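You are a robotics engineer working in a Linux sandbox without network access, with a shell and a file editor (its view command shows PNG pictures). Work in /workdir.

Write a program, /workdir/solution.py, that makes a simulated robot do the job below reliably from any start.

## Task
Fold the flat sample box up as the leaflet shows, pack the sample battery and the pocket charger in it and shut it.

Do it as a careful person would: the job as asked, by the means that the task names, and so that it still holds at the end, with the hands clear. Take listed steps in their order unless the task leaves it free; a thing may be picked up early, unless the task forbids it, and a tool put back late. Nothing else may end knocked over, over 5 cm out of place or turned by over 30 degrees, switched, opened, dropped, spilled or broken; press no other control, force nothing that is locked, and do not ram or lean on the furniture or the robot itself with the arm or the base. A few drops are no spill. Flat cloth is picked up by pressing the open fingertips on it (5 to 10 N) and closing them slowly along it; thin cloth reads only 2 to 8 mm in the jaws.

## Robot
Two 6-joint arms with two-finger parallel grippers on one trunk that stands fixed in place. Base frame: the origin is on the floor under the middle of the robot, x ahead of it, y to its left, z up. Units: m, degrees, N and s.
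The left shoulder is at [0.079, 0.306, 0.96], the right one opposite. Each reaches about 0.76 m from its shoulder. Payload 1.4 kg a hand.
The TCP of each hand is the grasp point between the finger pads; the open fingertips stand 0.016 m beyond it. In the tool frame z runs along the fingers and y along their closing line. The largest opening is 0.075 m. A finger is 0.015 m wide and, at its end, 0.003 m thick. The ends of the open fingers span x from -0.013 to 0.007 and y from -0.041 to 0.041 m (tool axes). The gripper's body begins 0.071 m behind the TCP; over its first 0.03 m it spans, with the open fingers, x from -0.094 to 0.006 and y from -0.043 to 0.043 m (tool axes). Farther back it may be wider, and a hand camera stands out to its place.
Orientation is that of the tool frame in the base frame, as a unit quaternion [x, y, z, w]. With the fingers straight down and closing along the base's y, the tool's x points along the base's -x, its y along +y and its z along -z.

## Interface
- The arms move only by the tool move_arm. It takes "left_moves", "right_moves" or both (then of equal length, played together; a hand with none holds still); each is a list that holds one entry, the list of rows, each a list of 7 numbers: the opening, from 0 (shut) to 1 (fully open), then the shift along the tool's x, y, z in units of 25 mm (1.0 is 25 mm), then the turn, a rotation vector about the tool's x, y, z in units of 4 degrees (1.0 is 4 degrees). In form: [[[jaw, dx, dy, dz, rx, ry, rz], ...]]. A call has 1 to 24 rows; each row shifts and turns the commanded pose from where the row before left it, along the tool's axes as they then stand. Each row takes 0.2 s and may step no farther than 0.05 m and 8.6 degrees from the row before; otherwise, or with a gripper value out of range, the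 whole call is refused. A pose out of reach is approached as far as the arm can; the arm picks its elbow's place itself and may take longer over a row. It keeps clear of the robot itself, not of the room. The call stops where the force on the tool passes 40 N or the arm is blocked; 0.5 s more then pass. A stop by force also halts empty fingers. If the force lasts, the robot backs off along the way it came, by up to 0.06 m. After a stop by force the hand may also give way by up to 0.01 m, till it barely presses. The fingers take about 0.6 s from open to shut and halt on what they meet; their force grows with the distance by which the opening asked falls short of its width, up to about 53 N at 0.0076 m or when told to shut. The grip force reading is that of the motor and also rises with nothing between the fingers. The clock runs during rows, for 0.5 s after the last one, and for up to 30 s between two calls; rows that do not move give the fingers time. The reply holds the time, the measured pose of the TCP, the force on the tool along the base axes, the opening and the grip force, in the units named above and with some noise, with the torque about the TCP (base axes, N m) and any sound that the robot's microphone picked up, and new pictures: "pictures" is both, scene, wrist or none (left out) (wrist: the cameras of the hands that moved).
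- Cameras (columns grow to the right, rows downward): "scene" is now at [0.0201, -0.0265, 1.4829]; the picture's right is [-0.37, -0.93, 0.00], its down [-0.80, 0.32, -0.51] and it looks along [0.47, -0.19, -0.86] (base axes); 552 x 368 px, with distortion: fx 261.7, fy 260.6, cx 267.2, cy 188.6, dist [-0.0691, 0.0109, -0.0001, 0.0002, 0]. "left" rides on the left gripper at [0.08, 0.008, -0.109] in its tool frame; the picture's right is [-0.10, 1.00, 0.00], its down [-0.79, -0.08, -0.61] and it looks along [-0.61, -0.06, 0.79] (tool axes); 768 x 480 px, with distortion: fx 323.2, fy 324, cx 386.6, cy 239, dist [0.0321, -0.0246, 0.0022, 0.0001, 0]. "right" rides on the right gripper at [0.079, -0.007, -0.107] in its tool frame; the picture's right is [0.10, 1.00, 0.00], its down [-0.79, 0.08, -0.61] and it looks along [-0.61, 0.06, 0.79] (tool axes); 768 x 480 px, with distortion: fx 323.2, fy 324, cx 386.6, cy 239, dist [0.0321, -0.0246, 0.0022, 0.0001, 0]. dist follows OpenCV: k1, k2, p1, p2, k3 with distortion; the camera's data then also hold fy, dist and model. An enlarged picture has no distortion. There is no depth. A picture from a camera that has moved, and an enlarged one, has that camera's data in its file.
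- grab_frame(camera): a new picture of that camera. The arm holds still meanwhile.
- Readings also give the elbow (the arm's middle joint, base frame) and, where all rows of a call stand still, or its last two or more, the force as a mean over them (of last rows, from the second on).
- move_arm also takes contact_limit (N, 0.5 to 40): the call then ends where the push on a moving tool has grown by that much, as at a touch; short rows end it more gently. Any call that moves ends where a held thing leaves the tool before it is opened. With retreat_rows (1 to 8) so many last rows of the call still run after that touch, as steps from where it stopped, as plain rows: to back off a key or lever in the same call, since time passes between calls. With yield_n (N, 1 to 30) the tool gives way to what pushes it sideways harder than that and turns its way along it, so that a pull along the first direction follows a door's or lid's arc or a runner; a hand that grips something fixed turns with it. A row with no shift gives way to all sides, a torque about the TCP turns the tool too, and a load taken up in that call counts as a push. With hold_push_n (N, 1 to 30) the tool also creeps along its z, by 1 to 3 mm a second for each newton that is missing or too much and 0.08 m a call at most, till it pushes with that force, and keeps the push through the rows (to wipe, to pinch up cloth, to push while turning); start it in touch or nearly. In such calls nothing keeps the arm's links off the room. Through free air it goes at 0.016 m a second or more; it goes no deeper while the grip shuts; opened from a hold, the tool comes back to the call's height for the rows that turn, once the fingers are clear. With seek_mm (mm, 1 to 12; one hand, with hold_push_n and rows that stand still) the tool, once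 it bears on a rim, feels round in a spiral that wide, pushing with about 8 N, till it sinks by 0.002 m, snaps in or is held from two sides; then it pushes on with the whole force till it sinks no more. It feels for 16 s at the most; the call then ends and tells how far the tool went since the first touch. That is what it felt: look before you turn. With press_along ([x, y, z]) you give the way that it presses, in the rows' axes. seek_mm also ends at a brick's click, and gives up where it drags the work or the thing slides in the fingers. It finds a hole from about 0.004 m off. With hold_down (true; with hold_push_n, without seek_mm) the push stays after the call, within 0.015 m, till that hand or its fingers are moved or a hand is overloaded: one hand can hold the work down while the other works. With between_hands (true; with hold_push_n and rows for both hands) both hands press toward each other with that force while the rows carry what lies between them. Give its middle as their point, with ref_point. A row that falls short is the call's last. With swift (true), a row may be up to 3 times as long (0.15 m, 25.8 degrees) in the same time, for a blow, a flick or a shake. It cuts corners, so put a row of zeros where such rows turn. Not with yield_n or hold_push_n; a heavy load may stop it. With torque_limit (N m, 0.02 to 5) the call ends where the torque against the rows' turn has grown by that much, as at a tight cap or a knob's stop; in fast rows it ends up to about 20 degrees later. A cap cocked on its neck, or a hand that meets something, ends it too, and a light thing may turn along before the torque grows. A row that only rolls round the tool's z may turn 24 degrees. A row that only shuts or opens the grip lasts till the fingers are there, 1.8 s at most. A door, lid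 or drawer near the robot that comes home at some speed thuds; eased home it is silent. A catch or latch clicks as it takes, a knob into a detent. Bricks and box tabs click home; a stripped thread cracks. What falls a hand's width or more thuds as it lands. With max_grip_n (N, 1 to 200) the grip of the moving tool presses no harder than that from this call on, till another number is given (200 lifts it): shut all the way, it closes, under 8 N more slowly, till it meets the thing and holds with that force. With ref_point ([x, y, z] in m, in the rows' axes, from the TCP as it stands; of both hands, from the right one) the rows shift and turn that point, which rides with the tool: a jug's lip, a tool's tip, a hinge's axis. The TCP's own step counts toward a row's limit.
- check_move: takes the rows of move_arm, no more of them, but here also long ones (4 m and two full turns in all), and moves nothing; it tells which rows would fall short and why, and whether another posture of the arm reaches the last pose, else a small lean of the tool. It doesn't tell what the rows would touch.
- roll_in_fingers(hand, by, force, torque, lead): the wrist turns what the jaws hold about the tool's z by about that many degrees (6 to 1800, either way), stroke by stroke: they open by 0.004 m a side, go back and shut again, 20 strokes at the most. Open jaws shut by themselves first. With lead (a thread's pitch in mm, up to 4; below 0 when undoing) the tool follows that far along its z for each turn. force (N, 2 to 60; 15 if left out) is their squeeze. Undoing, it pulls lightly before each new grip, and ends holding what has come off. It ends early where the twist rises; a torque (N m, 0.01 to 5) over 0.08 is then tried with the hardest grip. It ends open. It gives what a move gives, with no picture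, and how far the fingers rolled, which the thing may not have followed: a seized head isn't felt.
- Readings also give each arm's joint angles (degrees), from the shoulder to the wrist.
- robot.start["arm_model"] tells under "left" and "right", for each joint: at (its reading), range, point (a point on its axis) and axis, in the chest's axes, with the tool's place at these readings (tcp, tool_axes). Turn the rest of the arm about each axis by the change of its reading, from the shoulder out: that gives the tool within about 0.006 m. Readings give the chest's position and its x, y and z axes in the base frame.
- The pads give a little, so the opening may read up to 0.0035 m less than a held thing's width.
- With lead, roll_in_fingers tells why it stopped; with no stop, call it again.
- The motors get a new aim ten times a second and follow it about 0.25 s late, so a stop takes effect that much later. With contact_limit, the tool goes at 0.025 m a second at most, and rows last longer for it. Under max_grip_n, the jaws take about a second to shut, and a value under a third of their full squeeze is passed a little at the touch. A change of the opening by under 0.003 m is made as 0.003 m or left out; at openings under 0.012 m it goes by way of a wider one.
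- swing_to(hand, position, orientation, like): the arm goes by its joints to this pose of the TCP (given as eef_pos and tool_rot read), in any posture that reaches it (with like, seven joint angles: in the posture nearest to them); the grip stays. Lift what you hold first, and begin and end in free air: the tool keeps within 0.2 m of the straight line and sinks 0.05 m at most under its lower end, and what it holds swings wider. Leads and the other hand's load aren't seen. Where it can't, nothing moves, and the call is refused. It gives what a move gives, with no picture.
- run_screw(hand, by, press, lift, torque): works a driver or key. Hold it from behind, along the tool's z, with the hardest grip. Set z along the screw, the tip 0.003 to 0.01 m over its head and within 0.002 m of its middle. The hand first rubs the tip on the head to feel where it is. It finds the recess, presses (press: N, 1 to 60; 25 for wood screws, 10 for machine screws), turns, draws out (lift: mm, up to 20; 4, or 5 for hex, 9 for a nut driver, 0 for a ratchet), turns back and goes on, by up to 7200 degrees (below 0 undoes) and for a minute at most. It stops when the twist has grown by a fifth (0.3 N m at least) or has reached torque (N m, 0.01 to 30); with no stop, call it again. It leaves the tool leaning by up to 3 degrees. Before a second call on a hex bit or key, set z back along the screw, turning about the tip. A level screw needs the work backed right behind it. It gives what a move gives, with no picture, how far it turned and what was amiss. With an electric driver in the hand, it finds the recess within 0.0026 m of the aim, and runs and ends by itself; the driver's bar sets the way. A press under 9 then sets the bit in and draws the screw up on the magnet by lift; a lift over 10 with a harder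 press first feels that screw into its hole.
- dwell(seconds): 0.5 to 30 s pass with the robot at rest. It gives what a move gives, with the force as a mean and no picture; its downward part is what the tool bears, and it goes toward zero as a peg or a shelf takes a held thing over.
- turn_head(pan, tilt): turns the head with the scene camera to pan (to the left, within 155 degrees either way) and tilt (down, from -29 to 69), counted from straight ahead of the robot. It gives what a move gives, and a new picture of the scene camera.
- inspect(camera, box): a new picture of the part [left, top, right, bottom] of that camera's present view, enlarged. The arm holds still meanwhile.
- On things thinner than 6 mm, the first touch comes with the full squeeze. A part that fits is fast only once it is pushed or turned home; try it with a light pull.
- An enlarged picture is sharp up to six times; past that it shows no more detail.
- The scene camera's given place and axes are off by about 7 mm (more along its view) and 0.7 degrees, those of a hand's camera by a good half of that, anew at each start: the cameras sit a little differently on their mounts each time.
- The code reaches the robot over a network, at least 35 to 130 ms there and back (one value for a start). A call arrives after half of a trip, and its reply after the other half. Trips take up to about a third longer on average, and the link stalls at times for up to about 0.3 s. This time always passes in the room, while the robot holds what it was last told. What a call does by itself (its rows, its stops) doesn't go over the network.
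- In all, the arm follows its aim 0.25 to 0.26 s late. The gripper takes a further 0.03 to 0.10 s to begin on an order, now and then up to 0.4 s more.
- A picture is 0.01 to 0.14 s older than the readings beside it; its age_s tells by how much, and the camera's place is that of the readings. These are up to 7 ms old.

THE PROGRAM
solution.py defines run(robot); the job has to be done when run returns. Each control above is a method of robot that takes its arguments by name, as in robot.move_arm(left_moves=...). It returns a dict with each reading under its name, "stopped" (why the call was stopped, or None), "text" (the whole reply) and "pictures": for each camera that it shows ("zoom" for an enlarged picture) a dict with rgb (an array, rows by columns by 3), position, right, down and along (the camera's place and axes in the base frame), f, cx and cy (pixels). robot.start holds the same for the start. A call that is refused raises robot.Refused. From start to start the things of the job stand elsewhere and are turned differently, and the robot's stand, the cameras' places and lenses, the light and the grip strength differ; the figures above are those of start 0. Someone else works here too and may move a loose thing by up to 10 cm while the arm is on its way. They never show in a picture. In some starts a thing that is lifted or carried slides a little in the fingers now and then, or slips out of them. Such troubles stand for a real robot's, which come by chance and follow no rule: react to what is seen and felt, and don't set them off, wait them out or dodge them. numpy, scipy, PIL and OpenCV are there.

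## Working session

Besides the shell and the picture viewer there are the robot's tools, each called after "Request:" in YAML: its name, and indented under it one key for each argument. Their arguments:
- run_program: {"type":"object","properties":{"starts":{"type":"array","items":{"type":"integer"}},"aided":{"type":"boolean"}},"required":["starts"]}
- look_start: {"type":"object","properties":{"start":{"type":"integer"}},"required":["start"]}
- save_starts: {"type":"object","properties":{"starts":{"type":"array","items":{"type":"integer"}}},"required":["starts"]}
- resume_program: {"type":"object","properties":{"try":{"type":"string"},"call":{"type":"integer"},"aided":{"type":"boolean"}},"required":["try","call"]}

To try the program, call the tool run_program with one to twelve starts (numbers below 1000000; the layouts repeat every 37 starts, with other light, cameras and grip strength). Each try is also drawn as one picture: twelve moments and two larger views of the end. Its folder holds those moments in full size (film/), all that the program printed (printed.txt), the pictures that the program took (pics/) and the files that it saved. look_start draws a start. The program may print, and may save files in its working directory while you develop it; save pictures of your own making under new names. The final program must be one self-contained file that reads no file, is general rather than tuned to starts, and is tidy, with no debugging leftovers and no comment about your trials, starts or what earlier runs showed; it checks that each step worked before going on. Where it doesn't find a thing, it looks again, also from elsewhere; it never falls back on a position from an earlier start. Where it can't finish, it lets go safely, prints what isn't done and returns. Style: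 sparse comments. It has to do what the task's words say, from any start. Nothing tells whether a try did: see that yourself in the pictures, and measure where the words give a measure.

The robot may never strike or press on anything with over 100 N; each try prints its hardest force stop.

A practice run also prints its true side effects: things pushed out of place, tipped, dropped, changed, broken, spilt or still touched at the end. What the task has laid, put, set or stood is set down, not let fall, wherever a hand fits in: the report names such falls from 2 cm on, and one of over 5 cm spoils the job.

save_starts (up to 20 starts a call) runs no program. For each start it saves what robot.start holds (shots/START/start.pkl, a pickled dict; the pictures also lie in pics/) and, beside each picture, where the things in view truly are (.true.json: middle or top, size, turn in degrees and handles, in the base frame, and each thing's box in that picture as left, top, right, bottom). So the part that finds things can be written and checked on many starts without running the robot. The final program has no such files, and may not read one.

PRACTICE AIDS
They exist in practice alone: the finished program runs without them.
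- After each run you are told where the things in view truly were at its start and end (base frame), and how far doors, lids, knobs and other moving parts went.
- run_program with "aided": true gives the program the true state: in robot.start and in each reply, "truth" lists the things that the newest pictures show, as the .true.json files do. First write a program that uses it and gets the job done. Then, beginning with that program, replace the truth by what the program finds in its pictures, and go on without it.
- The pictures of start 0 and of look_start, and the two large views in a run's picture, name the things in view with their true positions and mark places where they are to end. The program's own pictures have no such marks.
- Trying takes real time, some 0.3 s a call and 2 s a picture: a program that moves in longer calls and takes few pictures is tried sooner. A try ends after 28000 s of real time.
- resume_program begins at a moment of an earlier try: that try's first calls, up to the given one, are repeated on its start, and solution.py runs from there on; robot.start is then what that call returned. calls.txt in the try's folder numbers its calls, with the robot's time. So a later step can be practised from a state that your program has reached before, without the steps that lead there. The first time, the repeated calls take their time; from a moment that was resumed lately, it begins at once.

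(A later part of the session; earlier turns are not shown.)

Request:
run_program:
  starts: [565,575,558,561,520,566]
  aided: true

```text
start 565: the program ran to its end; ended at 623 s after 282 calls; force stops 0; side effects: none; picture: runs/102_start565/film.png
truly, at the start (base frame, m): flat sample box middle [0.365, -0.009, 0.741], turned -34.0 degrees; sample battery middle [0.366, 0.348, 0.748], turned 95.0 degrees; flat sample box inside top [0.366, -0.008, 0.743], turned -34.0 degrees; pocket charger middle [0.393, -0.251, 0.749], turned 75.0 degrees; flat sample box right front ear middle [0.408, -0.15, 0.741], turned to -0.0 degrees (shut 90.0, open 0.0); flat sample box wall top middle [0.293, -0.115, 0.741], turned to -0.0 degrees (shut 90.0, open 0.0); flat sample box inner wall middle [0.275, -0.142, 0.741], turned to -0.0 degrees (shut 90.0, open 0.0); flat sample box front wall middle [0.311, -0.088, 0.741], turned to -0.0 degrees (shut 90.0, open 0.0); flat sample box right side middle [0.461, -0.074, 0.741], turned to -0.0 degrees (shut 90.0, open 0.0); flat sample box left front ear middle [0.217, -0.021, 0.741], turned to -0.0 degrees (shut 90.0, open 0.0); flat sample box right back ear middle [0.512, 0.003, 0.741], turned to 0.0 degrees (shut 90.0, open 0.0); flat sample box left side middle [0.269, 0.056, 0.741], turned to -0.0 degrees (shut 90.0, open 0.0); flat sample box back wall middle [0.418, 0.07, 0.741], turned to -0.0 degrees (shut 90.0, open 0.0); flat sample box left back ear middle [0.321, 0.132, 0.741], turned to 0.0 degrees (shut 90.0, open 0.0); flat sample box right lid wing middle [0.557, 0.09, 0.741], turned to 0.0 degrees (shut 90.0, open 0.0); flat sample box lid middle [0.469, 0.145, 0.741], turned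 to -0.0 degrees (shut 90.0, open 0.0)
truly, at the end (base frame, m): flat sample box middle [0.406, -0.049, 0.742], turned 32.0 degrees; sample battery middle [0.366, 0.348, 0.748], turned 95.0 degrees; flat sample box inside top [0.405, -0.048, 0.743], turned 32.0 degrees; pocket charger middle [0.387, -0.361, 0.749], turned 75.0 degrees; flat sample box lid flap middle [0.262, 0.182, 0.742], turned to 0.0 degrees (shut 90.0, open 0.0); flat sample box right lid wing middle [0.394, 0.166, 0.742], turned to 0.1 degrees (shut 90.0, open 0.0); flat sample box left front ear middle [0.39, -0.133, 0.771], turned to 89.6 degrees (shut 90.0, open 0.0); flat sample box lid middle [0.308, 0.109, 0.742], turned to -0.0 degrees (shut 90.0, open 0.0)
truly, parts that move: flat sample box right front ear turns from 90 (shut) to 0 (open) degrees: -0 at the start, -2.4 to 150.4 on the way, 89.6 at the end; flat sample box wall top turns from 90 (shut) to 0 (open) degrees: -0 at the start, -0.1 to 97.5 on the way, 80.6 at the end; flat sample box inner wall turns from 90 (shut) to 0 (open) degrees: -0 at the start, -0 to 100 on the way, 98.6 at the end; flat sample box front wall turns from 90 (shut) to 0 (open) degrees: -0 at the start, -0 to 91.2 on the way, 89.6 at the end; flat sample box right side turns from 90 (shut) to 0 (open) degrees: -0 at the start, -0 to 135.6 on the way, 90.3 at the end; flat sample box left front ear turns from 90 (shut) to 0 (open) degrees: -0 at the start, -3 to 151.2 on the way, 89.6 at the end; flat sample box right back ear turns from 90 (shut) to 0 (open) degrees: 0 at the start, -2.4 to 0 on the way, -1.2 at the end; flat sample box left side turns from 90 (shut) to 0 (open) degrees: -0 at the start, -0 to 135.6 on the way, 88.8 at the end
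END box 0.406 -0.049 32 err(3,4,0.5) S+~90 S-~90 FE+~90 FE-=90 fr~90 top~81 in~98 282 calls

start 575: the program ran to its end; ended at 568 s after 272 calls; force stops 0; side effects: none; picture: runs/102_start575/film.png
truly, at the start (base frame, m): flat sample box middle [0.387, -0.089, 0.741], turned -163.0 degrees; sample battery middle [0.453, 0.185, 0.748], turned -111.0 degrees; flat sample box inside top [0.387, -0.091, 0.743], turned -163.0 degrees; pocket charger middle [0.43, -0.448, 0.749], turned 77.0 degrees; flat sample box right back ear middle [0.304, -0.212, 0.741], turned to 0.0 degrees (shut 90.0, open 0.0); flat sample box right side middle [0.276, -0.123, 0.741], turned to -0.0 degrees (shut 90.0, open 0.0); flat sample box right lid wing middle [0.344, -0.301, 0.741], turned to 0.0 degrees (shut 90.0, open 0.0); flat sample box back wall middle [0.415, -0.181, 0.741], turned to -0.0 degrees (shut 90.0, open 0.0); flat sample box right front ear middle [0.249, -0.035, 0.741], turned to -0.0 degrees (shut 90.0, open 0.0); flat sample box lid middle [0.441, -0.267, 0.741], turned to -0.0 degrees (shut 90.0, open 0.0); flat sample box front wall middle [0.359, 0.002, 0.741], turned to -0.0 degrees (shut 90.0, open 0.0); flat sample box wall top middle [0.349, 0.033, 0.741], turned to -0.0 degrees (shut 90.0, open 0.0); flat sample box lid flap middle [0.467, -0.349, 0.741], turned to -0.0 degrees (shut 90.0, open 0.0); flat sample box left back ear middle [0.524, -0.144, 0.741], turned to 0.0 degrees (shut 90.0, open 0.0); flat sample box left side middle [0.497, -0.055, 0.741], turned to -0.0 degrees (shut 90.0, open 0.0); flat sample box inner wall middle [0.34, 0.064, 0.741], turned to -0.0 degrees (shut 90.0, open 0.0)
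truly, at the end (base frame, m): flat sample box middle [0.413, 0.115, 0.742], turned 162.0 degrees; sample battery middle [0.484, 0.414, 0.748], turned -112.0 degrees; flat sample box inside top [0.412, 0.114, 0.743], turned 162.0 degrees; pocket charger middle [0.461, -0.486, 0.749], turned 81.0 degrees; flat sample box wall top middle [0.433, 0.176, 0.8], turned to 83.2 degrees (shut 90.0, open 0.0); flat sample box lid flap middle [0.327, -0.143, 0.742], turned to 0.0 degrees (shut 90.0, open 0.0); flat sample box front wall middle [0.434, 0.179, 0.771], turned to 89.6 degrees (shut 90.0, open 0.0); flat sample box right side middle [0.33, 0.143, 0.771], turned to 89.0 degrees (shut 90.0, open 0.0); flat sample box inner wall middle [0.432, 0.172, 0.772], turned to 96.0 degrees (shut 90.0, open 0.0)
truly, parts that move: flat sample box right back ear turns from 90 (shut) to 0 (open) degrees: 0 at the start, -12.8 to 0 on the way, -1 at the end; flat sample box right side turns from 90 (shut) to 0 (open) degrees: -0 at the start, -0 to 140.9 on the way, 89 at the end; flat sample box right lid wing turns from 90 (shut) to 0 (open) degrees: 0 at the start, 0 to 0.3 on the way, 0.3 at the end; flat sample box back wall turns from 90 (shut) to 0 (open) degrees: -0 at the start, -0 to 0.3 on the way, 0 at the end; flat sample box right front ear turns from 90 (shut) to 0 (open) degrees: -0 at the start, -12.8 to 151.3 on the way, 89.6 at the end; flat sample box lid turns from 90 (shut) to 0 (open) degrees: -0 at the start, -0 to -0 on the way, -0 at the end; flat sample box front wall turns from 90 (shut) to 0 (open) degrees: -0 at the start, -0 to 91.5 on the way, 89.6 at the end; flat sample box wall top turns from 90 (shut) to 0 (open) degrees: -0 at the start, -0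 to 95.7 on the way, 83.2 at the end
END box 0.413 -0.115 18 err(2,12,0.9) S+~90 S-=89 FE+~90 FE-=90 fr=90 top=83 in=96 272 calls

start 558: the program ran to its end; ended at 483 s after 221 calls; force stops 0; side effects: none; picture: runs/102_start558/film.png
truly, at the start (base frame, m): flat sample box middle [0.373, -0.08, 0.741], turned -1.0 degrees; sample battery middle [0.371, 0.278, 0.748], turned -133.0 degrees; flat sample box inside top [0.373, -0.078, 0.743], turned -1.0 degrees; pocket charger middle [0.439, -0.416, 0.749], turned 152.0 degrees; flat sample box left back ear middle [0.26, 0.015, 0.741], turned to 0.0 degrees (shut 90.0, open 0.0); flat sample box left lid wing middle [0.274, 0.111, 0.741], turned to 0.0 degrees (shut 90.0, open 0.0); flat sample box back wall middle [0.375, 0.016, 0.741], turned to -0.0 degrees (shut 90.0, open 0.0); flat sample box left side middle [0.258, -0.078, 0.741], turned to -0.0 degrees (shut 90.0, open 0.0); flat sample box lid middle [0.377, 0.106, 0.741], turned to -0.0 degrees (shut 90.0, open 0.0); flat sample box lid flap middle [0.379, 0.192, 0.741], turned to -0.0 degrees (shut 90.0, open 0.0); flat sample box left front ear middle [0.256, -0.17, 0.741], turned to -0.0 degrees (shut 90.0, open 0.0); flat sample box right lid wing middle [0.48, 0.108, 0.741], turned to 0.0 degrees (shut 90.0, open 0.0); flat sample box right back ear middle [0.491, 0.011, 0.741], turned to 0.0 degrees (shut 90.0, open 0.0); flat sample box front wall middle [0.372, -0.176, 0.741], turned to -0.0 degrees (shut 90.0, open 0.0); flat sample box right side middle [0.489, -0.082, 0.741], turned to -0.0 degrees (shut 90.0, open 0.0); flat sample box wall top middle [0.371, -0.208, 0.741], turned to -0.0 degrees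 (shut 90.0, open 0.0)
truly, at the end (base frame, m): flat sample box middle [0.396, -0.071, 0.742], turned 14.0 degrees; sample battery middle [0.379, 0.33, 0.748], turned -133.0 degrees; flat sample box inside top [0.395, -0.07, 0.743], turned 14.0 degrees; pocket charger middle [0.439, -0.416, 0.749], turned 152.0 degrees; flat sample box lid flap middle [0.33, 0.193, 0.742], turned to 0.0 degrees (shut 90.0, open 0.0); flat sample box left front ear middle [0.355, -0.147, 0.771], turned to 89.6 degrees (shut 90.0, open 0.0); flat sample box wall top middle [0.411, -0.133, 0.8], turned to 82.4 degrees (shut 90.0, open 0.0); flat sample box lid middle [0.351, 0.109, 0.742], turned to -0.0 degrees (shut 90.0, open 0.0)
truly, parts that move: flat sample box left back ear turns from 90 (shut) to 0 (open) degrees: 0 at the start, -4 to 0 on the way, -1.1 at the end; flat sample box left lid wing turns from 90 (shut) to 0 (open) degrees: 0 at the start, 0 to 0 on the way, 0 at the end; flat sample box back wall turns from 90 (shut) to 0 (open) degrees: -0 at the start, -0 to 0.2 on the way, -0 at the end; flat sample box left side turns from 90 (shut) to 0 (open) degrees: -0 at the start, -0 to 135.7 on the way, 88.9 at the end; flat sample box lid turns from 90 (shut) to 0 (open) degrees: -0 at the start, -0 to -0 on the way, -0 at the end; flat sample box lid flap turns from 90 (shut) to 0 (open) degrees: -0 at the start, -0 to -0 on the way, 0 at the end; flat sample box left front ear turns from 90 (shut) to 0 (open) degrees: -0 at the start, -4 to 151.7 on the way, 89.6 at the end; flat sample box right lid wing turns from 90 (shut) to 0 (open) degrees: 0 at the start, 0 to 0.1 on the way, 0.1 at the end
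END box 0.396 -0.071 14 err(1,14,0.0) S+~90 S-~90 FE+~90 FE-=90 fr~90 top=82 in~98 221 calls

start 561: the program ran to its end; ended at 579 s after 264 calls; force stops 0; side effects: none; picture: runs/102_start561/film.png
truly, at the start (base frame, m): flat sample box middle [0.488, -0.009, 0.741], turned -170.0 degrees; sample battery middle [0.393, 0.303, 0.748], turned -175.0 degrees; flat sample box inside top [0.488, -0.01, 0.743], turned -170.0 degrees; pocket charger middle [0.435, -0.411, 0.749], turned -16.0 degrees; flat sample box right back ear middle [0.39, -0.12, 0.741], turned to 0.0 degrees (shut 90.0, open 0.0); flat sample box right front ear middle [0.358, 0.063, 0.741], turned to -0.0 degrees (shut 90.0, open 0.0); flat sample box right lid wing middle [0.419, -0.213, 0.741], turned to 0.0 degrees (shut 90.0, open 0.0); flat sample box right side middle [0.374, -0.029, 0.741], turned to -0.0 degrees (shut 90.0, open 0.0); flat sample box inner wall middle [0.46, 0.149, 0.741], turned to -0.0 degrees (shut 90.0, open 0.0); flat sample box wall top middle [0.466, 0.118, 0.741], turned to -0.0 degrees (shut 90.0, open 0.0); flat sample box back wall middle [0.505, -0.103, 0.741], turned to -0.0 degrees (shut 90.0, open 0.0); flat sample box front wall middle [0.472, 0.086, 0.741], turned to -0.0 degrees (shut 90.0, open 0.0); flat sample box lid middle [0.52, -0.192, 0.741], turned to -0.0 degrees (shut 90.0, open 0.0); flat sample box lid flap middle [0.535, -0.277, 0.741], turned to -0.0 degrees (shut 90.0, open 0.0); flat sample box left lid wing middle [0.623, -0.177, 0.741], turned to 0.0 degrees (shut 90.0, open 0.0); flat sample box left back ear middle [0.618, -0.08, 0.741], turned to 0.0 degrees (shut 90.0, open 0.0)
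truly, at the end (base frame, m): flat sample box middle [0.401, 0.055, 0.742], turned 168.0 degrees; sample battery middle [0.398, 0.369, 0.748], turned -174.0 degrees; flat sample box inside top [0.4, 0.054, 0.743], turned 168.0 degrees; pocket charger middle [0.435, -0.411, 0.749], turned -16.0 degrees; flat sample box lid flap middle [0.344, -0.211, 0.742], turned to 0.0 degrees (shut 90.0, open 0.0); flat sample box right front ear middle [0.358, 0.129, 0.771], turned to 89.6 degrees (shut 90.0, open 0.0); flat sample box wall top middle [0.414, 0.118, 0.8], turned to 83.7 degrees (shut 90.0, open 0.0); flat sample box lid middle [0.362, -0.127, 0.742], turned to 0.0 degrees (shut 90.0, open 0.0); flat sample box right lid wing middle [0.261, -0.108, 0.742], turned to 0.1 degrees (shut 90.0, open 0.0)
truly, parts that move: flat sample box right back ear turns from 90 (shut) to 0 (open) degrees: 0 at the start, -7.2 to 0 on the way, -0.8 at the end; flat sample box right front ear turns from 90 (shut) to 0 (open) degrees: -0 at the start, -7.2 to 150.6 on the way, 89.6 at the end; flat sample box right lid wing turns from 90 (shut) to 0 (open) degrees: 0 at the start, 0 to 0.1 on the way, 0.1 at the end; flat sample box right side turns from 90 (shut) to 0 (open) degrees: -0 at the start, -0 to 138.2 on the way, 89 at the end; flat sample box inner wall turns from 90 (shut) to 0 (open) degrees: -0 at the start, -0 to 96.2 on the way, 95.5 at the end; flat sample box wall top turns from 90 (shut) to 0 (open) degrees: -0 at the start, -0 to 96.1 on the way, 83.7 at the end; flat sample box back wall turns from 90 (shut) to 0 (open) degrees: -0 at the start, -0.7 to 0.2 on the way, -0 at the end; flat sample box front wall turns from 90 (shut) to 0 (open) degrees: -0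 at the start, -0 to 90.9 on the way, 89.6 at the end
END box 0.401 -0.055 12 err(2,3,0.3) S+~90 S-~90 FE+~90 FE-=90 fr~90 top=84 in~98 264 calls

start 520: the program ran to its end; ended at 552 s after 252 calls; force stops 0; side effects: none; picture: runs/102_start520/film.png
truly, at the start (base frame, m): flat sample box middle [0.42, 0.002, 0.741], turned -169.0 degrees; sample battery middle [0.42, 0.459, 0.748], turned -46.0 degrees; flat sample box inside top [0.42, 0.001, 0.743], turned -169.0 degrees; pocket charger middle [0.31, -0.4, 0.749], turned -129.0 degrees; flat sample box right back ear middle [0.325, -0.111, 0.741], turned to 0.0 degrees (shut 90.0, open 0.0); flat sample box right lid wing middle [0.356, -0.204, 0.741], turned to 0.0 degrees (shut 90.0, open 0.0); flat sample box right side middle [0.306, -0.02, 0.741], turned to -0.0 degrees (shut 90.0, open 0.0); flat sample box back wall middle [0.439, -0.092, 0.741], turned to -0.0 degrees (shut 90.0, open 0.0); flat sample box lid middle [0.456, -0.18, 0.741], turned to -0.0 degrees (shut 90.0, open 0.0); flat sample box right front ear middle [0.288, 0.071, 0.741], turned to -0.0 degrees (shut 90.0, open 0.0); flat sample box lid flap middle [0.473, -0.264, 0.741], turned to -0.0 degrees (shut 90.0, open 0.0); flat sample box front wall middle [0.401, 0.096, 0.741], turned to -0.0 degrees (shut 90.0, open 0.0); flat sample box left back ear middle [0.551, -0.066, 0.741], turned to 0.0 degrees (shut 90.0, open 0.0); flat sample box left lid wing middle [0.558, -0.163, 0.741], turned to 0.0 degrees (shut 90.0, open 0.0); flat sample box wall top middle [0.395, 0.128, 0.741], turned to -0.0 degrees (shut 90.0, open 0.0); flat sample box left side middle [0.533, 0.025, 0.741], turned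 to -0.0 degrees (shut 90.0, open 0.0)
truly, at the end (base frame, m): flat sample box middle [0.425, 0.061, 0.742], turned 173.0 degrees; sample battery middle [0.42, 0.459, 0.748], turned -46.0 degrees; flat sample box inside top [0.425, 0.059, 0.743], turned 173.0 degrees; pocket charger middle [0.31, -0.4, 0.749], turned -129.0 degrees; flat sample box lid flap middle [0.392, -0.209, 0.742], turned to 0.0 degrees (shut 90.0, open 0.0); flat sample box right front ear middle [0.375, 0.131, 0.771], turned to 89.6 degrees (shut 90.0, open 0.0); flat sample box right lid wing middle [0.3, -0.115, 0.742], turned to 0.1 degrees (shut 90.0, open 0.0); flat sample box wall top middle [0.432, 0.124, 0.8], turned to 84.2 degrees (shut 90.0, open 0.0); flat sample box lid middle [0.402, -0.124, 0.742], turned to 0.0 degrees (shut 90.0, open 0.0)
truly, parts that move: flat sample box right back ear turns from 90 (shut) to 0 (open) degrees: 0 at the start, -4.3 to 0 on the way, -1.1 at the end; flat sample box right lid wing turns from 90 (shut) to 0 (open) degrees: 0 at the start, 0 to 0.1 on the way, 0.1 at the end; flat sample box right side turns from 90 (shut) to 0 (open) degrees: -0 at the start, -0 to 136.8 on the way, 89 at the end; flat sample box back wall turns from 90 (shut) to 0 (open) degrees: -0 at the start, -0.4 to 0.2 on the way, -0 at the end; flat sample box lid turns from 90 (shut) to 0 (open) degrees: -0 at the start, -0 to 0.1 on the way, 0 at the end; flat sample box right front ear turns from 90 (shut) to 0 (open) degrees: -0 at the start, -4.4 to 150.9 on the way, 89.6 at the end; flat sample box lid flap turns from 90 (shut) to 0 (open) degrees: -0 at the start, -0 to -0 on the way, 0 at the end; flat sample box front wall turns from 90 (shut) to 0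 (open) degrees: -0 at the start, -0 to 91 on the way, 89.5 at the end
END box 0.425 -0.061 7 err(-16,7,0.9) S+~90 S-~90 FE+~90 FE-=90 fr~90 top=84 in~98 252 calls

start 566: the program ran to its end; ended at 667 s after 291 calls; force stops 0; side effects: none; picture: runs/102_start566/film.png
truly, at the start (base frame, m): flat sample box middle [0.477, -0.061, 0.741], turned -6.0 degrees; sample battery middle [0.59, 0.262, 0.748], turned 86.0 degrees; flat sample box inside top [0.477, -0.059, 0.743], turned -6.0 degrees; pocket charger middle [0.574, -0.478, 0.749], turned 84.0 degrees; flat sample box lid flap middle [0.504, 0.21, 0.741], turned to -0.0 degrees (shut 90.0, open 0.0); flat sample box left lid wing middle [0.393, 0.138, 0.741], turned to 0.0 degrees (shut 90.0, open 0.0); flat sample box inner wall middle [0.461, -0.22, 0.741], turned to -0.0 degrees (shut 90.0, open 0.0); flat sample box left front ear middle [0.352, -0.142, 0.741], turned to -0.0 degrees (shut 90.0, open 0.0); flat sample box lid middle [0.495, 0.124, 0.741], turned to -0.0 degrees (shut 90.0, open 0.0); flat sample box wall top middle [0.464, -0.189, 0.741], turned to -0.0 degrees (shut 90.0, open 0.0)
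truly, at the end (base frame, m): flat sample box middle [0.435, -0.096, 0.742], turned 5.0 degrees; sample battery middle [0.529, 0.351, 0.748], turned 87.0 degrees; flat sample box inside top [0.435, -0.094, 0.743], turned 5.0 degrees; pocket charger middle [0.574, -0.478, 0.749], turned 84.0 degrees; flat sample box left front ear middle [0.383, -0.164, 0.771], turned to 89.6 degrees (shut 90.0, open 0.0); flat sample box wall top middle [0.441, -0.159, 0.8], turned to 81.1 degrees (shut 90.0, open 0.0); flat sample box front wall middle [0.441, -0.162, 0.771], turned to 89.6 degrees (shut 90.0, open 0.0); flat sample box inner wall middle [0.44, -0.155, 0.772], turned to 98.1 degrees (shut 90.0, open 0.0); flat sample box lid flap middle [0.412, 0.175, 0.742], turned to 0.1 degrees (shut 90.0, open 0.0); flat sample box left side middle [0.349, -0.103, 0.771], turned to 88.9 degrees (shut 90.0, open 0.0); flat sample box right front ear middle [0.497, -0.154, 0.77], turned to 89.6 degrees (shut 90.0, open 0.0)
truly, parts that move: flat sample box lid flap turns from 90 (shut) to 0 (open) degrees: -0 at the start, -0 to 0.1 on the way, 0.1 at the end; flat sample box left lid wing turns from 90 (shut) to 0 (open) degrees: 0 at the start, 0 to 0.3 on the way, 0.3 at the end; flat sample box inner wall turns from 90 (shut) to 0 (open) degrees: -0 at the start, -0 to 99.2 on the way, 98.1 at the end; flat sample box left front ear turns from 90 (shut) to 0 (open) degrees: -0 at the start, -6.9 to 151.1 on the way, 89.6 at the end; flat sample box lid turns from 90 (shut) to 0 (open) degrees: -0 at the start, -0 to 0.1 on the way, -0 at the end; flat sample box wall top turns from 90 (shut) to 0 (open) degrees: -0 at the start, -0 to 96.4 on the way, 81.1 at the end;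 flat sample box left back ear turns from 90 (shut) to 0 (open) degrees: 0 at the start, -6.9 to 0 on the way, -0.9 at the end; flat sample box back wall turns from 90 (shut) to 0 (open) degrees: -0 at the start, -0.6 to 0.3 on the way, -0 at the end
END box 0.435 -0.096 5 err(-20,-7,0.2) S+~90 S-=89 FE+=90 FE-=90 fr=90 top=81 in=98 291 calls
```

```bash
cd /workdir; ./build; cp -r src dev/src_103; awk 'length>100' solution.py | wc -l; wc -l solution.py; grep -n "Dev\.\|open(\|pickle" solution.py; grep -n "#" solution.py | cut -c1-140; md5sum solution.py
```

```text
0
2094 solution.py
19:PINCH = 0.005  # the share of it that holds card firmly
21:BENT = 0.55  # radians; with a straighter elbow the arm does not come to rest
24:DOUBT = np.diag([.015, .012, .012, .04, .04, .03, .013, .013, .006]) ** 2  # of an arm's error
98:# The hand and forearm as balls (x, y, z, radius in mm), each set in its own link's frame.
142:        self.error = np.zeros(9)  # six joint offsets and a shift of the whole arm
487:CARD = 0.0015  # half the card's thickness
675:APEX = vec(0.0059, 0, 0.0144)  # where the fingertips' outline peaks in a hand camera's picture
904:            standing = len(group) == 1 and box[group[0]] > 76  # edge-on, its lean hardly shows
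999:        self.pressed = set()  # the creases that have been bent all the way and held there
1361:        for pose, pull in zip(landing[1:], pulls[1:]):  # one by one, so that each comes to rest
1514:    # The hand's other finger brings the near side upright before the wall wraps its ear.
1521:    # Rocking the pinch lifts the tabs over the floor; rocking it back sinks them in their slots.
1747:    seen = cell.spot(item, arm, 0.16) or item  # the box may hide it from the hand's camera
1838:    if cell.box['back wall'] > 60:  # the lid is in the way of the grip that moves the box
df70862c1fcc6934fd19fc136a066e3c  solution.py
```

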